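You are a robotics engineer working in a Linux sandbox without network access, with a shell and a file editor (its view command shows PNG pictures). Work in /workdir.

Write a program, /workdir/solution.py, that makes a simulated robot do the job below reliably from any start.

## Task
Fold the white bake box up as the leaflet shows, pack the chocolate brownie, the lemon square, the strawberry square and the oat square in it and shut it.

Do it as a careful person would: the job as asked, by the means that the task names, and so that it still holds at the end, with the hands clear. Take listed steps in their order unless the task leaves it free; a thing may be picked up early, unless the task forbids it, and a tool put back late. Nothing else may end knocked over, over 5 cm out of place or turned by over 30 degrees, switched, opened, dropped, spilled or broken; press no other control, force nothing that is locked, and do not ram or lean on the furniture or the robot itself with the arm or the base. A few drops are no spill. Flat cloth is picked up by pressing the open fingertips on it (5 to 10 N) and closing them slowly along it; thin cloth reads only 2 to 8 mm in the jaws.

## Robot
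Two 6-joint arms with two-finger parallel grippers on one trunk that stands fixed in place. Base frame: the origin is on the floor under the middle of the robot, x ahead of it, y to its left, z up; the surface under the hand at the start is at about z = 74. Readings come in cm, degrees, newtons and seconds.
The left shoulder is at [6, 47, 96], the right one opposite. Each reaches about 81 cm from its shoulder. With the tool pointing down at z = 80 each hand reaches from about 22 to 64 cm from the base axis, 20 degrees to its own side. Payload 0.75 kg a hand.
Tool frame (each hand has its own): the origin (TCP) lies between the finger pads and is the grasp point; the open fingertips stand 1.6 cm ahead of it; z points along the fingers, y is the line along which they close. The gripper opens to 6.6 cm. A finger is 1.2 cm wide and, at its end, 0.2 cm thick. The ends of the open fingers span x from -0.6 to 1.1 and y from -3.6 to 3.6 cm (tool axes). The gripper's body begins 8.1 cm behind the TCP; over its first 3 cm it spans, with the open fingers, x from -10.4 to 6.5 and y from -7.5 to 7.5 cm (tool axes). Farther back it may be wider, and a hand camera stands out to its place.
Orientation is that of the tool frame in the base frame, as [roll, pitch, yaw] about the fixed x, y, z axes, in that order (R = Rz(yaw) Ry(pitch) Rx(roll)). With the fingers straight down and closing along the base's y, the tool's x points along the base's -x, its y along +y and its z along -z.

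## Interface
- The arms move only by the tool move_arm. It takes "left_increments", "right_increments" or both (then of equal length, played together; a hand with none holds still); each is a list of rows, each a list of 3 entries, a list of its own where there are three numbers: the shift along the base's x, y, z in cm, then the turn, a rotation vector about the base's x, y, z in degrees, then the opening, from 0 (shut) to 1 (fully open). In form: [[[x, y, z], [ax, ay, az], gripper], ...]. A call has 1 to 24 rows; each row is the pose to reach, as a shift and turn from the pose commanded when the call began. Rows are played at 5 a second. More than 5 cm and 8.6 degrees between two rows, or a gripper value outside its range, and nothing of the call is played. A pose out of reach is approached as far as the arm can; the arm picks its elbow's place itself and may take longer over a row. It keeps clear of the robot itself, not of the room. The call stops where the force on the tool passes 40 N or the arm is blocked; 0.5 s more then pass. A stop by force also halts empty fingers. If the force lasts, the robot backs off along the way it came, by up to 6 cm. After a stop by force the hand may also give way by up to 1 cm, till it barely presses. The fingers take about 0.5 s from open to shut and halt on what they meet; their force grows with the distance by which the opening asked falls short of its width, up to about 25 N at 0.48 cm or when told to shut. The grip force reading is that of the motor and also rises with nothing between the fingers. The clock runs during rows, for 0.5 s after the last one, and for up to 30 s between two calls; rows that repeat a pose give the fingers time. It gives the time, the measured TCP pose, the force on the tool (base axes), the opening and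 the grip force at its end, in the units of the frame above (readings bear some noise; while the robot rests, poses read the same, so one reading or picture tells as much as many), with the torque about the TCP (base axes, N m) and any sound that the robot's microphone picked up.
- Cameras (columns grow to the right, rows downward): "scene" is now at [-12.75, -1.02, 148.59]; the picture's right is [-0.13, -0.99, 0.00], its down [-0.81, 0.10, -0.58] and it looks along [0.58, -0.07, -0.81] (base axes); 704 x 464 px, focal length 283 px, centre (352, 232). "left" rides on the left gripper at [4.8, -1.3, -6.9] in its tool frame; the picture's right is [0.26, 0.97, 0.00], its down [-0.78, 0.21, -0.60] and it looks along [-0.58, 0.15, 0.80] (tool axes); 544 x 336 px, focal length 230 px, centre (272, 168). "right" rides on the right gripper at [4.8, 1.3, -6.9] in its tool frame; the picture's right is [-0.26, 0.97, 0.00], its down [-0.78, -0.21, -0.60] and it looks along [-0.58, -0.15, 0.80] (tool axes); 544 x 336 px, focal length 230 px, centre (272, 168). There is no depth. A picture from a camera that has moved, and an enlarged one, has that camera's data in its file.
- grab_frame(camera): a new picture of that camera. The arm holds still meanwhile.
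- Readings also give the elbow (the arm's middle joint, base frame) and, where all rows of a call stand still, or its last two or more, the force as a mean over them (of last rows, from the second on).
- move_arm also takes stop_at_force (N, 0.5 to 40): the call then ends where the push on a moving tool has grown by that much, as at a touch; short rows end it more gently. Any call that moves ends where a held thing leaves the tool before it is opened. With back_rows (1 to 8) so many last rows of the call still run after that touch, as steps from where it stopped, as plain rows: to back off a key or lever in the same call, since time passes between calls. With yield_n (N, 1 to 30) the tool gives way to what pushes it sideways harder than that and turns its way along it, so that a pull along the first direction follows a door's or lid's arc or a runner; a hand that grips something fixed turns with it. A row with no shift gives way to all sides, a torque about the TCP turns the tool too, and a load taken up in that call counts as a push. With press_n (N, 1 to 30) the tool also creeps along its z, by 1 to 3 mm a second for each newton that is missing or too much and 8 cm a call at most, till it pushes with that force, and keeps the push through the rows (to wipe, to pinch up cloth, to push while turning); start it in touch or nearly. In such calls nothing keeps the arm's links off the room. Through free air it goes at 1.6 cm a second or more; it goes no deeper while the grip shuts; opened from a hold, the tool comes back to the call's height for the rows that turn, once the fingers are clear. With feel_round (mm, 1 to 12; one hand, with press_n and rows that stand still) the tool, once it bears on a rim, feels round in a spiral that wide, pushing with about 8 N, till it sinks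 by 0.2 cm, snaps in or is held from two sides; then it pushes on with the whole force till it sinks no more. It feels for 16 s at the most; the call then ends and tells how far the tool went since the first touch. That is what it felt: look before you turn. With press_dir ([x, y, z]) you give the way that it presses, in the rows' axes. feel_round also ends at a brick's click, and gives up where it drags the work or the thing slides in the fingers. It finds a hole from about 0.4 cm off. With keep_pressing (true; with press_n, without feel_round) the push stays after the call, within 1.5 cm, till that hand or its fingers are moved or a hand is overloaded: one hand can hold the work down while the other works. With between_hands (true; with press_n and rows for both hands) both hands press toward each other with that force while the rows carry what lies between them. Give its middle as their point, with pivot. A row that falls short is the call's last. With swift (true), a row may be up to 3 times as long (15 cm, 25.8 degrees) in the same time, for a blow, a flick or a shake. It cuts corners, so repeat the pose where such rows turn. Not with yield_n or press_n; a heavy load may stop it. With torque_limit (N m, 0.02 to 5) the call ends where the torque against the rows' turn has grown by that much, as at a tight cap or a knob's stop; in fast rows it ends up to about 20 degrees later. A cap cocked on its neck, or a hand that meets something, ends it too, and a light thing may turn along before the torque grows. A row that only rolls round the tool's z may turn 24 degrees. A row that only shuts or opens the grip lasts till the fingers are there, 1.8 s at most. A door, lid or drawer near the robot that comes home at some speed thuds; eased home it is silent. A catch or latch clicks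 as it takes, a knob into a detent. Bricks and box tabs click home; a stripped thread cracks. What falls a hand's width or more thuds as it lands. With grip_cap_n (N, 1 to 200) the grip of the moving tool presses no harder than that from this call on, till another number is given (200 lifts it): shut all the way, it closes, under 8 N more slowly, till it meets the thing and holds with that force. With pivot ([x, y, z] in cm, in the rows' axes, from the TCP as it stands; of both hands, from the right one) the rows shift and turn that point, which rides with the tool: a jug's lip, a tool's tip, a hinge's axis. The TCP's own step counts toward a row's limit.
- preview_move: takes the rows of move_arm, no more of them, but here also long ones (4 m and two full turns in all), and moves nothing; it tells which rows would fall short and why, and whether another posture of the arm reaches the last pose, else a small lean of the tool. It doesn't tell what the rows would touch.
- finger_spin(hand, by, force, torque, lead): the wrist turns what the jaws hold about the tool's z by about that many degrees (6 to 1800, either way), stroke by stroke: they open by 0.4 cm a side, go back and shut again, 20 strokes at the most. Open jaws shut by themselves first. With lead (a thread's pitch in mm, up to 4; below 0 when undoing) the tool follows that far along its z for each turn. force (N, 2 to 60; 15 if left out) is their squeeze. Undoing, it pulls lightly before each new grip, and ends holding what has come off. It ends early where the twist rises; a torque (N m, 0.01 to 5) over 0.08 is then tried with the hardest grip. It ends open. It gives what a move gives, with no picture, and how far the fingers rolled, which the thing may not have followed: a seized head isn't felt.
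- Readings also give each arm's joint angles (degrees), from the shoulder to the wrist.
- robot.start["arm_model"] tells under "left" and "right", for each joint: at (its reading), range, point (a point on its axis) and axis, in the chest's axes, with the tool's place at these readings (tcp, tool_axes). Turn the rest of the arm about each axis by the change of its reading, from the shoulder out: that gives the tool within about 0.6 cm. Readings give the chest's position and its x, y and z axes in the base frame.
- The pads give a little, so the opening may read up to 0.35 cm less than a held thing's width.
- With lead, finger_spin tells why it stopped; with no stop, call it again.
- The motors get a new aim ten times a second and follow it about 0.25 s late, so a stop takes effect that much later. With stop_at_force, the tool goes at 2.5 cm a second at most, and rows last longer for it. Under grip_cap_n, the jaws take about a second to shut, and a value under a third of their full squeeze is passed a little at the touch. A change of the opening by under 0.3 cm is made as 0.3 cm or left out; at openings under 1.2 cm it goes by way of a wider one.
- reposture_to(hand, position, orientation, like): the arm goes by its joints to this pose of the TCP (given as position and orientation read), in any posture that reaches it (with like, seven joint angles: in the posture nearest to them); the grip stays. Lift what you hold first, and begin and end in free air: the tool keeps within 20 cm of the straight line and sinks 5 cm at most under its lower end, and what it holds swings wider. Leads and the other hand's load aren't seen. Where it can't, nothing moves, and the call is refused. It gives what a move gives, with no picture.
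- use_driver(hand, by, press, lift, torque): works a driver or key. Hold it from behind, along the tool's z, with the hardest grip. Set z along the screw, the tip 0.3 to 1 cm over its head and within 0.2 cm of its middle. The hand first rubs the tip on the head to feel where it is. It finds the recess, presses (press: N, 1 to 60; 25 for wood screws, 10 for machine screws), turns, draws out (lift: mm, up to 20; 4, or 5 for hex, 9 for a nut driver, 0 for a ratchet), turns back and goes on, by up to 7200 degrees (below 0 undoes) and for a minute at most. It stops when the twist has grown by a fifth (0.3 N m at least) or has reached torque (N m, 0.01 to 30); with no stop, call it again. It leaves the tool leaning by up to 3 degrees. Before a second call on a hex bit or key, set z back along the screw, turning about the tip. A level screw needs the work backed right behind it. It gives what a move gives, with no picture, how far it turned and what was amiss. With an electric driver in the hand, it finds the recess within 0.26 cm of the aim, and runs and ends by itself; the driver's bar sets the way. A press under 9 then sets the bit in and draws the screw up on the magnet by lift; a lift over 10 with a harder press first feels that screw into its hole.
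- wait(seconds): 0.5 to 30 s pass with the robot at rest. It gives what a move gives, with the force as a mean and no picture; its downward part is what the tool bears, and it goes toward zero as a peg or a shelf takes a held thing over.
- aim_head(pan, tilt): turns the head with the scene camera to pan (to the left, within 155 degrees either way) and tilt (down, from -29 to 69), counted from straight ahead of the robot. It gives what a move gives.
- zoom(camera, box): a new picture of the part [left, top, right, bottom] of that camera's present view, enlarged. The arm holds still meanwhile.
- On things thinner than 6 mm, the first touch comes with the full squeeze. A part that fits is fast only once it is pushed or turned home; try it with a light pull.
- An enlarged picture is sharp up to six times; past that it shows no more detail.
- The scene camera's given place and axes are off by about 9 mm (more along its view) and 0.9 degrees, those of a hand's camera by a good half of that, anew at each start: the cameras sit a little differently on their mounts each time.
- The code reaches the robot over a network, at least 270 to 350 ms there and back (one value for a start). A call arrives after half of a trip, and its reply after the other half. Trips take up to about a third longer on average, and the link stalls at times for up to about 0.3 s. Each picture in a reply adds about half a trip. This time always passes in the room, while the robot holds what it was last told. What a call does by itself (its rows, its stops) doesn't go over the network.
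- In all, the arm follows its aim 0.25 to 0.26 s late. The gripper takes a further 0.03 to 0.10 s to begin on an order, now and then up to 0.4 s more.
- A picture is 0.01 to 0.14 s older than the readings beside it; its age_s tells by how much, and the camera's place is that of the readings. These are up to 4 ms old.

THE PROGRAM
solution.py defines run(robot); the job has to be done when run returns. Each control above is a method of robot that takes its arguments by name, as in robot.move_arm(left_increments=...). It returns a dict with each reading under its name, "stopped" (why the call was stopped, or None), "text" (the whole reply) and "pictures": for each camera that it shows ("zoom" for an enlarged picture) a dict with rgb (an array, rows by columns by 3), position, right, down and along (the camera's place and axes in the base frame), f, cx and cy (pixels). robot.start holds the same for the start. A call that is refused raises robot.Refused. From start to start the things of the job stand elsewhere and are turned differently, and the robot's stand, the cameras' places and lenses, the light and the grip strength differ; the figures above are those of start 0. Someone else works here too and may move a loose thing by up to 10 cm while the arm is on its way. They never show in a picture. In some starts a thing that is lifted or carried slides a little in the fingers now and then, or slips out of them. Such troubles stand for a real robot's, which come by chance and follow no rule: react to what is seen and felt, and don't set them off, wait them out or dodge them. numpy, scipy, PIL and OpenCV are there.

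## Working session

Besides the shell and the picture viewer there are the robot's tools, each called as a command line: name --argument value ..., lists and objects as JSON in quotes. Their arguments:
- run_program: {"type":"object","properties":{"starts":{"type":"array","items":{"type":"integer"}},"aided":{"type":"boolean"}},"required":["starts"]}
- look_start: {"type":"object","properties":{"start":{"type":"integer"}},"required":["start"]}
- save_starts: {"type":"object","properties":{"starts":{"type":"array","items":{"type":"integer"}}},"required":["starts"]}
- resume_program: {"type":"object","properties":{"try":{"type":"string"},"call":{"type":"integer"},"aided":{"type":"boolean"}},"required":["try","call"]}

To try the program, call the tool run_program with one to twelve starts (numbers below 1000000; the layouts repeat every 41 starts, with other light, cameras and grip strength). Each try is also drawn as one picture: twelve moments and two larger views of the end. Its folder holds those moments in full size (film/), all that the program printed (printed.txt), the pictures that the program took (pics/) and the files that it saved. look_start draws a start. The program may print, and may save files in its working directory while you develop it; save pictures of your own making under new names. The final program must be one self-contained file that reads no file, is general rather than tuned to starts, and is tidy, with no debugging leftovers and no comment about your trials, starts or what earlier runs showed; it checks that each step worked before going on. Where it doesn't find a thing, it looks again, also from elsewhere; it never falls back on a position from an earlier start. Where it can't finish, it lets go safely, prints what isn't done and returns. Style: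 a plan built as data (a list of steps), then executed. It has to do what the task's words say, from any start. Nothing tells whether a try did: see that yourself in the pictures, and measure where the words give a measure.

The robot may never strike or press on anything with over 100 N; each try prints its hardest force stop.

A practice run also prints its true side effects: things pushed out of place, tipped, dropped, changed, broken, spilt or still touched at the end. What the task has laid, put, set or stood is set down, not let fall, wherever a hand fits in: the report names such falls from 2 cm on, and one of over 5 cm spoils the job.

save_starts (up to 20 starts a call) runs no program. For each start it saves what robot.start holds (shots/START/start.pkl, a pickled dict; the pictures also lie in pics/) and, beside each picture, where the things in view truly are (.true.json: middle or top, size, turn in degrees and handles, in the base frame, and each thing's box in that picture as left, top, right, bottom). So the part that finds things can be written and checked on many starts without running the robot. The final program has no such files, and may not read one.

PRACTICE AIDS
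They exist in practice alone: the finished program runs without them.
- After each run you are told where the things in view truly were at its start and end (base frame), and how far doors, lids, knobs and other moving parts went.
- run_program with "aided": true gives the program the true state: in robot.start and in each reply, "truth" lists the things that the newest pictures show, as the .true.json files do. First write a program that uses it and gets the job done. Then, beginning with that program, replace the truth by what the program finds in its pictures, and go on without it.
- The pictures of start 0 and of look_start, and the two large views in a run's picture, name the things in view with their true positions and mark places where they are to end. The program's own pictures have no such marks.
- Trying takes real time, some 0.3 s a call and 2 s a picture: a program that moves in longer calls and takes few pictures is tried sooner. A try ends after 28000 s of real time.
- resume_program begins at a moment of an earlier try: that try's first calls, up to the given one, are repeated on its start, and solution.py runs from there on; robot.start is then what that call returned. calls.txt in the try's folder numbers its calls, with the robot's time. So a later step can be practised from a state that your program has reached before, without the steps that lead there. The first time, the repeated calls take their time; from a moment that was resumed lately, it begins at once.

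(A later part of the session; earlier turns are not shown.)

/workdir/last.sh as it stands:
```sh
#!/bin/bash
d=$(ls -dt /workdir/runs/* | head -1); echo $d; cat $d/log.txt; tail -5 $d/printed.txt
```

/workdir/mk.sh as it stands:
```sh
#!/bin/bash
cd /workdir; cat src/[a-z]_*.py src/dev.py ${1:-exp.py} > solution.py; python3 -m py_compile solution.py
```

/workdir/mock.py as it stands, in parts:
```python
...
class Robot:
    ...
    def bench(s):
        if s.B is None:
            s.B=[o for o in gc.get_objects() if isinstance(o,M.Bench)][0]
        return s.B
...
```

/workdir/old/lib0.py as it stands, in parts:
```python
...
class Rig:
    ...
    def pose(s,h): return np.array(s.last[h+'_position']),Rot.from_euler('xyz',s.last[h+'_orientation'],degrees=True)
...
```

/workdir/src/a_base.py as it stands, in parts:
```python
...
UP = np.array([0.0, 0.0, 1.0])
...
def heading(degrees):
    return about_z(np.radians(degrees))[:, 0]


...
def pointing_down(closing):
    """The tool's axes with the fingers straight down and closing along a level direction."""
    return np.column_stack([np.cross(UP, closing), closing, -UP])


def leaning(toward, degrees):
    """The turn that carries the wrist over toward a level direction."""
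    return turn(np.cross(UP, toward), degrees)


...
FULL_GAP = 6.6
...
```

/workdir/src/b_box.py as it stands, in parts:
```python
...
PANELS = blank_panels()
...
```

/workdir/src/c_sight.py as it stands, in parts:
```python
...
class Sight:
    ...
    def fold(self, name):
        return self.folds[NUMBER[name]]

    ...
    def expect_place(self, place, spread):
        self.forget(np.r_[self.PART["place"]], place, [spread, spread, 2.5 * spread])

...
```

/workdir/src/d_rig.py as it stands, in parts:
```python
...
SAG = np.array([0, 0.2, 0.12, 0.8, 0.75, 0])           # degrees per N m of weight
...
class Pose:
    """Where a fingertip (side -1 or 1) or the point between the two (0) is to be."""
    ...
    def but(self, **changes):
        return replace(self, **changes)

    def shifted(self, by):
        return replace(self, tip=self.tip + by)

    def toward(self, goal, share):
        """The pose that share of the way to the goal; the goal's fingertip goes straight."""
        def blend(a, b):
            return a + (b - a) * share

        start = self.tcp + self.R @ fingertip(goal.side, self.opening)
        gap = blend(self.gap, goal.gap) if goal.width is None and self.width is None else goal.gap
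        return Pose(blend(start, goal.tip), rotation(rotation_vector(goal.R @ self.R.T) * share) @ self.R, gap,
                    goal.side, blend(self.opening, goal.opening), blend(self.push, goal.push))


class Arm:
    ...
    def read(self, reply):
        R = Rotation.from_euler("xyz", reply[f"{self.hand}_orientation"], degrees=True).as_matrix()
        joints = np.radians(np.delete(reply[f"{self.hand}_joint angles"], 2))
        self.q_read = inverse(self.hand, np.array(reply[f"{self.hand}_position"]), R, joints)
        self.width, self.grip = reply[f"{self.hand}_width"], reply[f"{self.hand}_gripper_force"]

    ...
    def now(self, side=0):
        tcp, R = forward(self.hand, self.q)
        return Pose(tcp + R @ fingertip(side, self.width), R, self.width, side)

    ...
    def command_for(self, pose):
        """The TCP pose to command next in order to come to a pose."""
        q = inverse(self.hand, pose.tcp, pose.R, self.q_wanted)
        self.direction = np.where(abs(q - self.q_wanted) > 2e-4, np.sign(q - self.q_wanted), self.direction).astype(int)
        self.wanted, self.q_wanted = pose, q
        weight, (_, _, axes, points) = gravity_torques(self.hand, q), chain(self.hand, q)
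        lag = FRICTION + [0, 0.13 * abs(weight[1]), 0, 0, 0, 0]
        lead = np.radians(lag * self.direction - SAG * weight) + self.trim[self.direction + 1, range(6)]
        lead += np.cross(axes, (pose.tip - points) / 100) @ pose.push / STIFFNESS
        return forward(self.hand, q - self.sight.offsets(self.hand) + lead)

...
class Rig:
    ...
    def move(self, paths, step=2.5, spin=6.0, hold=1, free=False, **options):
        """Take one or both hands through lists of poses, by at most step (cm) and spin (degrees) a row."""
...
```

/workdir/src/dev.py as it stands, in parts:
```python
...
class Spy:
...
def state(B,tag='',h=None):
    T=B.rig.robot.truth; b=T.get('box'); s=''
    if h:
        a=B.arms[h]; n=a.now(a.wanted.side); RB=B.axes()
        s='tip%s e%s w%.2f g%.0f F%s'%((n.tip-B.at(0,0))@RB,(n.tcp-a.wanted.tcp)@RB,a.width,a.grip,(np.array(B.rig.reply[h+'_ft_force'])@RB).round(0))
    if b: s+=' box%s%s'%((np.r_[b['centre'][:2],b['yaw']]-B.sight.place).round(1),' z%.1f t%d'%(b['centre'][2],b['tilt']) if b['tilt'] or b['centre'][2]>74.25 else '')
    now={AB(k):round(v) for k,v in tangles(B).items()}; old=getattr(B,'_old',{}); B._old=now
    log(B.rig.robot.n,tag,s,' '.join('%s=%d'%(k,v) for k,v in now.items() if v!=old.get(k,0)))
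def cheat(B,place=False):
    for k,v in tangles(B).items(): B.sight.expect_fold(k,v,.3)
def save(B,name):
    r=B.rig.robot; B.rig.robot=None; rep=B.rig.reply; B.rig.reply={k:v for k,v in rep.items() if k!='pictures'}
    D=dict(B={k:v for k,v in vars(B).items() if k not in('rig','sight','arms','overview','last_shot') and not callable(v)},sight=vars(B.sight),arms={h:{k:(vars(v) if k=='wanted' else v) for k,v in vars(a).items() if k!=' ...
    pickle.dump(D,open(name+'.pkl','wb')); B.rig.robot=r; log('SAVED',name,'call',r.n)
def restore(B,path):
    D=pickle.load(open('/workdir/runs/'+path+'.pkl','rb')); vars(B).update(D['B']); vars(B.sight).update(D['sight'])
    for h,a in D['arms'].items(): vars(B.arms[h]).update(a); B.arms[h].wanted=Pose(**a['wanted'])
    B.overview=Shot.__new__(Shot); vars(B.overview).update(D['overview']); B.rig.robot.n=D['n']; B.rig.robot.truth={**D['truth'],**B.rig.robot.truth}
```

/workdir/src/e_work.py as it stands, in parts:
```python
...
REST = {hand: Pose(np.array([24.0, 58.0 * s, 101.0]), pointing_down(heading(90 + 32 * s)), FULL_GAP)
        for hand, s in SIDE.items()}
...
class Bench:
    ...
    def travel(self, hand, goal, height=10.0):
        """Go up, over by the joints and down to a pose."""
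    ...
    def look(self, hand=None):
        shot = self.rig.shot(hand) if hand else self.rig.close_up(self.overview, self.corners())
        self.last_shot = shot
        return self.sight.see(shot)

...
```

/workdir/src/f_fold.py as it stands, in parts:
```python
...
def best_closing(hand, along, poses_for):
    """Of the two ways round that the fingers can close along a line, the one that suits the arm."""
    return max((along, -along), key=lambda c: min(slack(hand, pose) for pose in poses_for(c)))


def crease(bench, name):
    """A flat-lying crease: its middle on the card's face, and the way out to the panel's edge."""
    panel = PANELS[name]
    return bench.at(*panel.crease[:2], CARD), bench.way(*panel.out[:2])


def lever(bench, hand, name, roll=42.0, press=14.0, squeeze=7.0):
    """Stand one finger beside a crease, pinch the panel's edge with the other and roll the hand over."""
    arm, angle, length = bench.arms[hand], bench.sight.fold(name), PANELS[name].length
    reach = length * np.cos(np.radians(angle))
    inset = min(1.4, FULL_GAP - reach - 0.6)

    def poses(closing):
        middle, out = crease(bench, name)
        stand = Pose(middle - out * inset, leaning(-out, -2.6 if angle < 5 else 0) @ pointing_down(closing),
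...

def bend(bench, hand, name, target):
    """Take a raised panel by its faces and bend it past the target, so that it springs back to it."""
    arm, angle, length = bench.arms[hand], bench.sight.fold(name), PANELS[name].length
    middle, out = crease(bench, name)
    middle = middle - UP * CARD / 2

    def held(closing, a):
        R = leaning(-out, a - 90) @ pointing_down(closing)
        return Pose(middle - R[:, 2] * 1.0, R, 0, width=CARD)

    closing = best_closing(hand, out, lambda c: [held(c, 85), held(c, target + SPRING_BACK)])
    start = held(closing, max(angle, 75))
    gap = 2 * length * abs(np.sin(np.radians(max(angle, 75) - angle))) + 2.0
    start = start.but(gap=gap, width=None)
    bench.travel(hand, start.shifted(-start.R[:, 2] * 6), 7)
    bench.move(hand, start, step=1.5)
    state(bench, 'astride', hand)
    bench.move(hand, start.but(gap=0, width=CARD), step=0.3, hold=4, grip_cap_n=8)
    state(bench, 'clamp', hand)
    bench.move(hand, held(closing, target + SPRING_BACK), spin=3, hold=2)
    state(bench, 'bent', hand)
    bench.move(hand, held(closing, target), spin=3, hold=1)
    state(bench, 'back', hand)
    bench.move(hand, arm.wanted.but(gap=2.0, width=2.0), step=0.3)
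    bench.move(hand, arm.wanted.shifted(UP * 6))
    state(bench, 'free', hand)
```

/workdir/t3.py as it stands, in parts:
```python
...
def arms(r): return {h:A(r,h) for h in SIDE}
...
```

resume_program --try "017_start8" --call 60 --aided true

```text
start 8: the program ran to its end; ended at 344 s after 68 calls; force stops 0; side effects: none; picture: runs/018_start8/film.png
truly, at the start (base frame, cm): white bake box middle [40.4, 20.9, 74.1], turned -14.0 degrees; chocolate brownie middle [62.3, -30.2, 76.2], turned 37.0 degrees; white bake box inside top [40.4, 21.1, 74.3], turned -14.0 degrees; lemon square middle [57.0, -23.9, 76.2], turned 30.0 degrees; strawberry square middle [53.0, -16.6, 76.2], turned 36.0 degrees; oat square middle [47.8, -10.3, 76.2], turned 32.0 degrees; white bake box front wall middle [37.8, 10.1, 74.1], turned to -0.0 degrees (shut 90.0, open 0.0); white bake box wall top middle [37.1, 7.4, 74.1], turned to -0.0 degrees (shut 90.0, open 0.0); white bake box left front ear middle [27.4, 12.5, 74.1], turned to -0.0 degrees (shut 90.0, open 0.0); white bake box inner wall middle [36.5, 4.7, 74.1], turned to 0.0 degrees (shut 90.0, open 0.0); white bake box left side middle [30.1, 23.4, 74.1], turned to 0.0 degrees (shut 90.0, open 0.0); white bake box right front ear middle [48.1, 7.5, 74.1], turned to -0.0 degrees (shut 90.0, open 0.0); slate board middle [55.0, -20.2, 74.6], turned 34.0 degrees; white bake box right side middle [50.7, 18.4, 74.1], turned to 0.0 degrees (shut 90.0, open 0.0); white bake box back wall middle [43.0, 31.7, 74.1], turned to -0.0 degrees (shut 90.0, open 0.0); white bake box left back ear middle [32.7, 34.2, 74.1], turned to 0.0 degrees (shut 90.0, open 0.0)
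truly, at the end (base frame, cm): white bake box middle [37.9, 22.6, 74.2], turned -17.0 degrees; chocolate brownie middle [62.3, -30.2, 76.2], turned 37.0 degrees; white bake box inside top [38.0, 22.8, 74.3], turned -17.0 degrees; lemon square middle [57.0, -23.9, 76.2], turned 30.0 degrees; strawberry square middle [53.0, -16.6, 76.2], turned 36.0 degrees; oat square middle [47.8, -10.3, 76.2], turned 32.0 degrees; white bake box left lid wing middle [35.3, 46.5, 74.2], turned to 0.0 degrees (shut 90.0, open 0.0); white bake box left back ear middle [31.6, 36.2, 75.6], turned to 0.0 degrees (shut 90.0, open 0.0); white bake box lid flap middle [47.4, 53.1, 74.2], turned to 0.0 degrees (shut 90.0, open 0.0); white bake box lid middle [44.4, 43.4, 74.1], turned to 0.0 degrees (shut 90.0, open 0.0); cutlery cup middle [47.7, -78.0, 79.0], turned -90.0 degrees; white bake box back wall middle [41.2, 33.2, 74.1], turned to -0.0 degrees (shut 90.0, open 0.0); white bake box left side middle [28.3, 25.6, 75.6], turned to 37.1 degrees (shut 90.0, open 0.0); white bake box right lid wing middle [53.6, 40.8, 74.2], turned to 0.0 degrees (shut 90.0, open 0.0)
truly, parts that move: white bake box front wall turns from 90 (shut) to 0 (open) degrees: -0 at the start, -0 to 0.1 on the way, 0 at the end; white bake box wall top turns from 90 (shut) to 0 (open) degrees: -0 at the start, -0 to -0 on the way, 0 at the end; white bake box left front ear turns from 90 (shut) to 0 (open) degrees: -0 at the start, -0 to -0 on the way, 0 at the end; white bake box inner wall turns from 90 (shut) to 0 (open) degrees: 0 at the start, 0 to 0 on the way, 0 at the end; white bake box left side turns from 90 (shut) to 0 (open) degrees: 0 at the start, 0 to 76 on the way, 37.1 at the end; white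 bake box right front ear turns from 90 (shut) to 0 (open) degrees: -0 at the start, -0 to 0.1 on the way, 0.1 at the end; white bake box right side turns from 90 (shut) to 0 (open) degrees: 0 at the start, 0 to 1.2 on the way, 0 at the end; white bake box back wall turns from 90 (shut) to 0 (open) degrees: -0 at the start, -0 to -0 on the way, -0 at the end
```

```bash
cd /workdir; ./last.sh | cut -c1-170 | head -70
```

```text
/workdir/runs/018_start8
63 hover True (np.int64(137), 164) tip[-6.82 -0.04  6.3 ] e[ 0.19 -0.03  0.01] w6.61 g0 F[1. 0. 2.] box[ 0.6 -0.  -0.2] 
65 press tip[-7.12 -0.17  0.32] e[-0.12 -0.16  0.02] w6.61 g0 F[ 6. -0. 14.] box[ 0.6 -0.  -0.2] 
66 pinch tip[-7.33 -0.14  0.34] e[-0.15  0.02  0.07] w5.92 g9 F[-2.  3. 18.] box[ 0.4  0.1 -0.2] 
67 roll 6 tip[-7.32 -0.17  0.33] e[-0.16 -0.01  0.05] w5.88 g7 F[-6.  1. 17.] box[ 0.4  0.1 -0.2] ls=11
68 roll 20 tip[-7.5  -0.19  0.36] e[-0.21 -0.03 -0.01] w5.56 g10 F[-10.  -1.  20.] box[ 0.4  0.1 -0.2] ls=27
69 roll 42.0 tip[-8.89  0.62  0.77] e[ 0.39  0.73 -1.48] w0.00 g0 F[-4.  2.  1.] box[-0.1  0.5 -1.2] ls=8
70 open tip[-7.06  0.13  0.42] e[0.12 0.27 0.07] w0.84 g0 F[-8.  3. 12.] box[ 0.9 -0.   0.8] 
71 up tip[-7.04 -0.07  2.54] e[0.07 0.09 0.25] w1.01 g0 F[ 4. -2. -3.] box[ 0.9 -0.   0.8] 
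73 hover True (np.int64(142), 153) tip[-7.45 -0.13  6.15] e[-0.24 -0.05 -0.14] w6.61 g0 F[2. 0. 1.] box[ 0.6 -0.1  0.2] 
75 press tip[-6.97  0.12  0.33] e[-0.01  0.12  0.04] w6.61 g0 F[ 4. -1. 21.] box[ 0.6 -0.1  0.2] 
76 pinch tip[-7.15  0.15  0.33] e[-0.15  0.02  0.06] w5.98 g6 F[-4.  1. 16.] box[ 0.5 -0.1  0.2] 
77 roll 6 tip[-7.14  0.12  0.33] e[-0.15 -0.02  0.04] w5.95 g5 F[-4.  1. 16.] box[ 0.5 -0.1  0.2] ls=15
78 roll 20 tip[-7.11  0.13  0.34] e[-0.07 -0.01  0.01] w5.81 g6 F[-8.  0. 18.] box[ 0.5 -0.1  0.2] ls=32
79 roll 42.0 tip[-7.01  0.14  0.43] e[ 0.11 -0.02 -0.1 ] w5.39 g4 F[-12.   0.  23.] box[ 0.5 -0.1 -0.8] ls=57
80 open tip[-6.63  0.05  0.49] e[ 0.31 -0.07  0.15] w6.33 g0 F[1. 0. 2.] box[ 0.9 -0.2  0.2] ls=26
81 up tip[-6.87 -0.09  2.53] e[ 0.07 -0.21  0.22] w6.40 g0 F[ 3. -2. -2.] box[ 0.9 -0.2  0.2] 
83 hover True (np.int64(123), 160) tip[-6.97 -0.09  6.29] e[ 0.18 -0.11 -0.01] w6.40 g0 F[1. 0. 3.] box[ 0.6 -0.1  0.5] 
85 press tip[-6.84  0.09  0.33] e[0.01 0.08 0.03] w6.40 g2 F[ 3. -1. 20.] box[ 0.6 -0.1  0.5] 
86 pinch tip[-7.04  0.1   0.32] e[-0.08  0.    0.04] w5.56 g6 F[-3.  1. 16.] box[ 0.4 -0.1 -0.5] 
87 roll 6 tip[-7.01  0.09  0.34] e[-0.13 -0.02  0.04] w5.49 g8 F[-5.  2. 17.] box[ 0.4 -0.1 -0.5] ls=33
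88 roll 20 tip[-7.24  0.09  0.35] e[-0.12 -0.   -0.05] w4.97 g7 F[-7. -0. 18.] box[ 0.4 -0.1 -0.5] ls=51
89 roll 42.0 tip[-7.02  0.14  0.44] e[ 0.16  0.03 -0.26] w4.44 g7 F[-12.  -1.  20.] box[ 0.7 -0.1 -0.5] ls=76
90 open tip[-6.65  0.11  0.44] e[0.2  0.01 0.1 ] w5.35 g0 F[-6.  1.  6.] box[ 1.1 -0.2 -0.5] ls=38
91 up tip[-6.77  0.24  2.5 ] e[0.07 0.14 0.21] w5.46 g0 F[ 3. -2. -2.] box[ 1.1 -0.2 -0.5] 
94 look True (np.int64(518), 576)  box[ 0.6 -0.  -0.3] 
97 hover True (np.int64(93), 126) tip[ 6.81 -0.12  6.28] e[-0.18 -0.1  -0.01] w6.61 g0 F[ 1. -1.  1.] box[ 0.6 -0.  -0.3] 
99 press tip[ 7.07 -0.08  0.31] e[-0.01 -0.1   0.02] w6.44 g0 F[-3. -0. 25.] box[ 0.6 -0.  -0.3] 
100 pinch tip[ 7.5  -0.07  0.35] e[ 0.14 -0.02  0.1 ] w5.46 g6 F[ 6. -2.  5.] box[ 0.6  0.1 -0.3] rs=1
101 roll 6 tip[7.64 0.06 0.39] e[-0.28  0.14 -0.01] w3.74 g0 F[0. 0. 1.] box[0.2 0.2 0.7] ls=37
102 roll 20 tip[8.8  0.12 0.45] e[-0.79  0.19 -0.77] w0.00 g0 F[ 6. -2.  1.] box[ 0.6  0.2 -0.3] rs=0
103 roll 42.0 tip[7.99 0.09 0.41] e[-1.05  0.16 -1.66] w0.00 g0 F[-1.  1.  6.] box[ 0.3  0.3 -0.3] 
104 open tip[7.51 0.08 0.44] e[0.4  0.16 0.1 ] w0.88 g0 F[ 5. -1.  8.] box[-0.1  0.4 -0.3] 
105 up tip[ 7.33 -0.04  2.64] e[0.25 0.03 0.34] w1.01 g0 F[ 3. -2. -3.] box[-0.5  0.6 -0.3] 
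107 hover True (np.int64(116), 117) tip[ 7.92 -0.19  5.99] e[-0.13  0.1  -0.34] w6.61 g0 F[-5.  1. -0.] box[ 0.4 -0.1  0.4] 
109 press tip[7.15 0.03 0.29] e[0.12 0.02 0.01] w6.54 g0 F[-0.  0. 20.] box[ 0.4 -0.1  0.4] 
110 pinch tip[7.4  0.01 0.36] e[ 0.03 -0.06  0.09] w5.60 g4 F[ 4. -3.  2.] box[ 0.6 -0.1  0.4] 
111 roll 6 tip[7.97 0.08 0.37] e[-0.21  0.05 -0.05] w3.53 g2 F[ 1. -1.  6.] box[0.4 0.  0.4] rs=1
112 roll 20 tip[8.99 0.2  0.39] e[-0.73  0.17 -0.85] w0.00 g0 F[ 5. -1. -0.] box[ 1.2 -0.1 -0.6] rs=0
113 roll 42.0 tip[8.01 0.31 0.43] e[-1.15  0.28 -1.68] w0.00 g0 F[2. 0. 2.] box[ 0.3  0.3 -1.6] 
114 open tip[7.39 0.22 0.43] e[0.19 0.19 0.09] w0.88 g0 F[4. 1. 8.] box[-0.3  0.3 -1.6] 
115 up tip[7.44 0.1  2.61] e[0.28 0.07 0.3 ] w1.01 g0 F[ 3. -1. -4.] box[-0.6  0.4 -1.6] 
117 hover True (np.int64(115), 117) tip[7.93 0.09 6.03] e[-0.13  0.07 -0.28] w6.61 g0 F[-5.  2.  1.] box[ 0.4 -0.1  0.2] 
119 press tip[7.14 0.06 0.29] e[0.13 0.06 0.01] w6.61 g0 F[-2.  0. 20.] box[ 0.4 -0.1  0.2] 
120 pinch tip[7.95 0.09 0.35] e[ 0.21 -0.01  0.11] w4.83 g0 F[ 1. -0. -0.] box[0.3 0.  0.2] rs=1
121 roll 6 tip[8.72 0.09 0.38] e[-0.29  0.03 -0.12] w1.05 g0 F[1. 0. 2.] box[0.1 0.  0.2] rs=0
122 roll 20 tip[8.65 0.28 0.42] e[-0.71  0.21 -0.69] w0.00 g10 F[ 5. -2.  1.] box[-0.2  0.3  0.2] 
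123 roll 42.0 tip[8.04 0.3  0.42] e[-0.82  0.23 -1.44] w0.00 g10 F[3. 0. 4.] box[-0.5  0.5  0.2] 
124 open tip[7.5  0.21 0.48] e[0.34 0.15 0.16] w0.94 g0 F[4. 1. 6.] box[-0.9  0.6 -0.8] 
125 up tip[7.56 0.05 2.71] e[ 0.41 -0.02  0.41] w1.01 g0 F[ 3. -1. -3.] box[-1.1  0.7 -0.8] 
128 look True (np.int64(529), 576)  box[ 0.5 -0.   0.3] 
SAVED sides call 128
```

```bash
cd /workdir
python3 - <<'E'
s=open('src/d_rig.py').read()
s=s.replace("""        lead = np.radians(lag * self.direction - SAG * weight) + self.trim[self.direction + 1, range(6)]
""","""        unloaded = max(0.0, 1 - np.linalg.norm(pose.push) / 12)
        lead = unloaded * (np.radians(lag * self.direction) + self.trim[self.direction + 1, range(6)])
        lead -= np.radians(SAG * weight)
""")
s=s.replace("""        gap = blend(self.gap, goal.gap) if goal.width is None and self.width is None else goal.gap
""","""        gap = blend(self.gap, goal.gap) if self.gap and goal.gap else goal.gap
""")
open('src/d_rig.py','w').write(s)
s=open('src/f_fold.py').read()
a=s.index('def lever'); b=s.index('def bend')
s=s[:a]+'''def lever(bench, hand, name, roll=42.0, press=22.0, squeeze=6.0, close_to=None):
    """Stand one finger beside a crease, pinch the panel's edge with the other and roll the hand over."""
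    arm, angle, length = bench.arms[hand], bench.sight.fold(name), PANELS[name].length
    reach, rise = length * heading(angle)[:2]
    inset = min(2.4, FULL_GAP - reach - 0.65)

    def poses(closing):
        middle, out = crease(bench, name)
        stand = Pose(middle - out * inset, leaning(-out, -2.6 if angle < 5 else 0) @ pointing_down(closing),
                     FULL_GAP, -int(np.sign(closing @ out)))
        return stand, stand.but(R=leaning(-out, roll) @ pointing_down(closing))

    sign = np.sign(best_closing(hand, crease(bench, name)[1], poses) @ crease(bench, name)[1])
    bench.travel(hand, poses(sign * crease(bench, name)[1])[0].shifted(UP * 6), 7)
    ok = bench.look(hand)
    out = crease(bench, name)[1]
    stand, rolled = poses(sign * out)
    bench.move(hand, stand.shifted(UP * 1.5), stand.shifted(UP * 0.1), step=0.8, free=False)
    bench.move(hand, stand.but(push=-press * UP), step=0.5, hold=2)
    stand = stand.but(tip=np.r_[arm.now(stand.side).tip[:2], stand.tip[2]], push=-press * UP, gap=reach + inset - 0.8, width=reach + inset)
    bench.move(hand, stand, step=0.1, hold=5, grip_cap_n=squeeze)
    state(bench, f'pinch {ok}', hand)
    inset = arm.width - reach
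    lift = np.degrees(np.arctan2(rise, arm.width))

    def rolled(a):
        way = np.radians(lift + a)
        width = (inset * np.cos(way) + np.sqrt(length ** 2 - (inset * np.sin(way)) ** 2)) * np.cos(np.radians(lift))
        return stand.but(R=leaning(-out, a) @ pointing_down(sign * out), width=width, gap=width - 0.6)

    for part in (np.linspace(4, 20, 3), np.linspace(26, roll, 3)):
        bench.move(hand, *map(rolled, part), spin=1.5)
        state(bench, f'roll {part[-1]}', hand)
    for w in close_to or ():
        bench.move(hand, arm.wanted.but(gap=w, width=w), step=0.15, hold=2, grip_cap_n=15)
        state(bench, f'close {w}', hand)
    if close_to:
        bench.move(hand, arm.wanted.but(gap=3.5, width=3.5), step=0.2)
        bench.move(hand, arm.wanted.but(R=pointing_down(sign * out), gap=4.5, width=4.5), spin=4)
    else:
        gap = min(FULL_GAP, arm.width + 1.0)
        bench.move(hand, arm.wanted.but(gap=gap, width=gap), step=0.2, hold=2)
    bench.move(hand, arm.wanted.but(push=0 * UP, tip=arm.wanted.tip + UP * 0.5), step=1)
    bench.move(hand, arm.wanted.shifted(UP * 5))
    state(bench, 'up', hand)


'''+s[b:]
open('src/f_fold.py','w').write(s)
E
cat > exp.py <<'E'
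def run(robot):
    B=Bench(Spy(robot)); restore(B,'018_start8/sides'); h='left'
    def rest():
        B.travel(h,REST[h],24); cheat(B); B.sight.expect_place(B.sight.place,1); ok=B.look(); state(B,f'look {ok} {B.last_shot.found}')
    for name in('right side','right side'):
        lever(B,h,name); cheat(B); B.sight.expect_place(B.sight.place,.5)
    lever(B,h,'left side',close_to=(3.4,2.6,1.9,1.3)); rest()
    save(B,'sides')
E
./mk.sh; python3 mock.py 8 2>&1 | tail -3
```

```text
mock ok; limit rows 0 [] []
```

resume_program --try "018_start8" --call 68 --aided true

```text
start 8: the program crashed; ended at 188 s after 1 calls; force stops 1, the hardest at 41 N; side effects: bake box is still touched; picture: runs/019_start8/film.png
truly, at the start (base frame, cm): white bake box middle [40.4, 20.9, 74.1], turned -14.0 degrees; chocolate brownie middle [62.3, -30.2, 76.2], turned 37.0 degrees; white bake box inside top [40.4, 21.1, 74.3], turned -14.0 degrees; lemon square middle [57.0, -23.9, 76.2], turned 30.0 degrees; strawberry square middle [53.0, -16.6, 76.2], turned 36.0 degrees; oat square middle [47.8, -10.3, 76.2], turned 32.0 degrees; white bake box front wall middle [37.8, 10.1, 74.1], turned to -0.0 degrees (shut 90.0, open 0.0); white bake box wall top middle [37.1, 7.4, 74.1], turned to -0.0 degrees (shut 90.0, open 0.0); white bake box left front ear middle [27.4, 12.5, 74.1], turned to -0.0 degrees (shut 90.0, open 0.0); white bake box inner wall middle [36.5, 4.7, 74.1], turned to 0.0 degrees (shut 90.0, open 0.0); white bake box left side middle [30.1, 23.4, 74.1], turned to 0.0 degrees (shut 90.0, open 0.0); white bake box right front ear middle [48.1, 7.5, 74.1], turned to -0.0 degrees (shut 90.0, open 0.0); slate board middle [55.0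, -20.2, 74.6], turned 34.0 degrees; white bake box right side middle [50.7, 18.4, 74.1], turned to 0.0 degrees (shut 90.0, open 0.0); white bake box back wall middle [43.0, 31.7, 74.1], turned to -0.0 degrees (shut 90.0, open 0.0); white bake box left back ear middle [32.7, 34.2, 74.1], turned to 0.0 degrees (shut 90.0, open 0.0)
truly, at the end (base frame, cm): white bake box middle [51.4, 15.6, 74.1], turned -7.0 degrees; chocolate brownie middle [62.3, -30.2, 76.2], turned 37.0 degrees; white bake box inside top [51.4, 15.8, 74.3], turned -7.0 degrees; lemon square middle [57.0, -23.9, 76.2], turned 30.0 degrees; strawberry square middle [53.0, -16.7, 76.2], turned 36.0 degrees; oat square middle [47.8, -10.3, 76.2], turned 32.0 degrees; white bake box left side middle [40.9, 16.9, 74.5], turned to 7.5 degrees (shut 90.0, open 0.0); white bake box left back ear middle [42.2, 27.9, 74.5], turned to 0.0 degrees (shut 90.0, open 0.0); white bake box back wall middle [52.7, 26.6, 74.2], turned to -0.0 degrees (shut 90.0, open 0.0); white bake box left front ear middle [39.5, 5.7, 74.5], turned to 0.1 degrees (shut 90.0, open 0.0); white bake box front wall middle [50.0, 4.6, 74.2], turned to 0.2 degrees (shut 90.0, open 0.0); white bake box wall top middle [49.7, 1.8, 74.2], turned to -0.0 degrees (shut 90.0, open 0.0); white bake box right side middle [61.9, 14.3, 74.2], turned to 0.3 degrees (shut 90.0, open 0.0); white bake box inner wall middle [49.4, -0.9, 74.2], turned to -0.0 degrees (shut 90.0, open 0.0); white bake box right back ear middle [63.2, 25.3, 74.2], turned to 1.1 degrees (shut 90.0, open 0.0); white bake box right front ear middle [60.5, 3.1, 74.2], turned to 0.1 degrees (shut 90.0, open 0.0)
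truly, parts that move: white bake box front wall turns from 90 (shut) to 0 (open) degrees: -0 at the start, -0 to 0.2 on the way, 0.2 at the end; white bake box wall top turns from 90 (shut) to 0 (open) degrees: -0 at the start, -0 to -0 on the way, -0 at the end; white bake box left front ear turns from 90 (shut) to 0 (open) degrees: -0 at the start, -0 to 0.1 on the way, 0.1 at the end; white bake box inner wall turns from 90 (shut) to 0 (open) degrees: 0 at the start, 0 to 0 on the way, -0 at the end; white bake box left side turns from 90 (shut) to 0 (open) degrees: 0 at the start, 0 to 26.6 on the way, 7.5 at the end; white bake box right front ear turns from 90 (shut) to 0 (open) degrees: -0 at the start, -0 to 0.1 on the way, 0.1 at the end; white bake box right side turns from 90 (shut) to 0 (open) degrees: 0 at the start, 0 to 0.3 on the way, 0.3 at the end; white bake box back wall turns from 90 (shut) to 0 (open) degrees: -0 at the start, -0 to -0 on the way, -0 at the end
Traceback (most recent call last):
  File "solution.py", line 927, in run
    lever(B,h,name); cheat(B); B.sight.expect_place(B.sight.place,.5)
    ~~~~~^^^^^^^^^^
  File "solution.py", line 826, in lever
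    bench.travel(hand, poses(sign * crease(bench, name)[1])[0].shifted(UP * 6), 7)
    ~~~~~~~~~~~~^^^^^^^^^^^^^^^^^^^^^^^^^^^^^^^^^^^^^^^^^^^^^^^^^^^^^^^^^^^^^^^^^^
  File "solution.py", line 743, in travel
    self.move(hand, *path, goal, step=4.5, spin=8.0, hold=2, free=True)
    ~~~~~~~~~^^^^^^^^^^^^^^^^^^^^^^^^^^^^^^^^^^^^^^^^^^^^^^^^^^^^^^^^^^
  File "solution.py", line 725, in move
    self.rig.move({hand: poses}, **options)
    ~~~~~~~~~~~~~^^^^^^^^^^^^^^^^^^^^^^^^^^
  File "solution.py", line 648, in move
    self.play(arms, rows[first:first + 24], options)
    ~~~~~~~~~^^^^^^^^^^^^^^^^^^^^^^^^^^^^^^^^^^^^^^^
  File "solution.py", line 673, in play
    raise Trouble(f"a move ended early ({reply['stopped'] or 'out of reach'})")
<run_path>.Trouble: a move ended early (stopped in row 11 (left hand): the force on the tool passed its limit at 41 N (the readings are from after the stop); the commanded pose is now the measured one)
```

```bash
cd /workdir; ./last.sh | cut -c1-170 | head -50; head -2 runs/018_start8/calls.txt; tail -2 runs/018_start8/calls.txt
```

```text
/workdir/runs/019_start8
  !! 129 stops so far: 1, the hardest at 41 N stopped in row 11 (left hand): the force on the tool passed its limit at 41 N (the readings are from after the stop); the co
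    self.play(arms, rows[first:first + 24], options)
    ~~~~~~~~~^^^^^^^^^^^^^^^^^^^^^^^^^^^^^^^^^^^^^^^
  File "solution.py", line 673, in play
    raise Trouble(f"a move ended early ({reply['stopped'] or 'out of reach'})")
<run_path>.Trouble: a move ended early (stopped in row 11 (left hand): the force on the tool passed its limit at 41 N (the readings are from after the stop); the commande
1 1.3 s aim_head
2 2.6 s move_arm
127 343.6 s move_arm
128 343.9 s zoom
```

```bash
cd /workdir; ls; ls runs | tail -5; wc -l src/*.py exp.py
```

```text
__pycache__
calfit.pkl
dv.py
exp.py
kin.py
last.sh
lib1.py
mk.sh
mock.py
mont.py
old
pics
runs
shots
solution.py
src
start0
t1.py
t2.py
t3.py
t4.py
vis.py
015_start8
016_start8
017_start8
018_start8
019_start8
  158 src/a_base.py
  101 src/b_box.py
  244 src/c_sight.py
  171 src/d_rig.py
   36 src/dev.py
  119 src/e_work.py
   92 src/f_fold.py
    8 exp.py
  929 total
```

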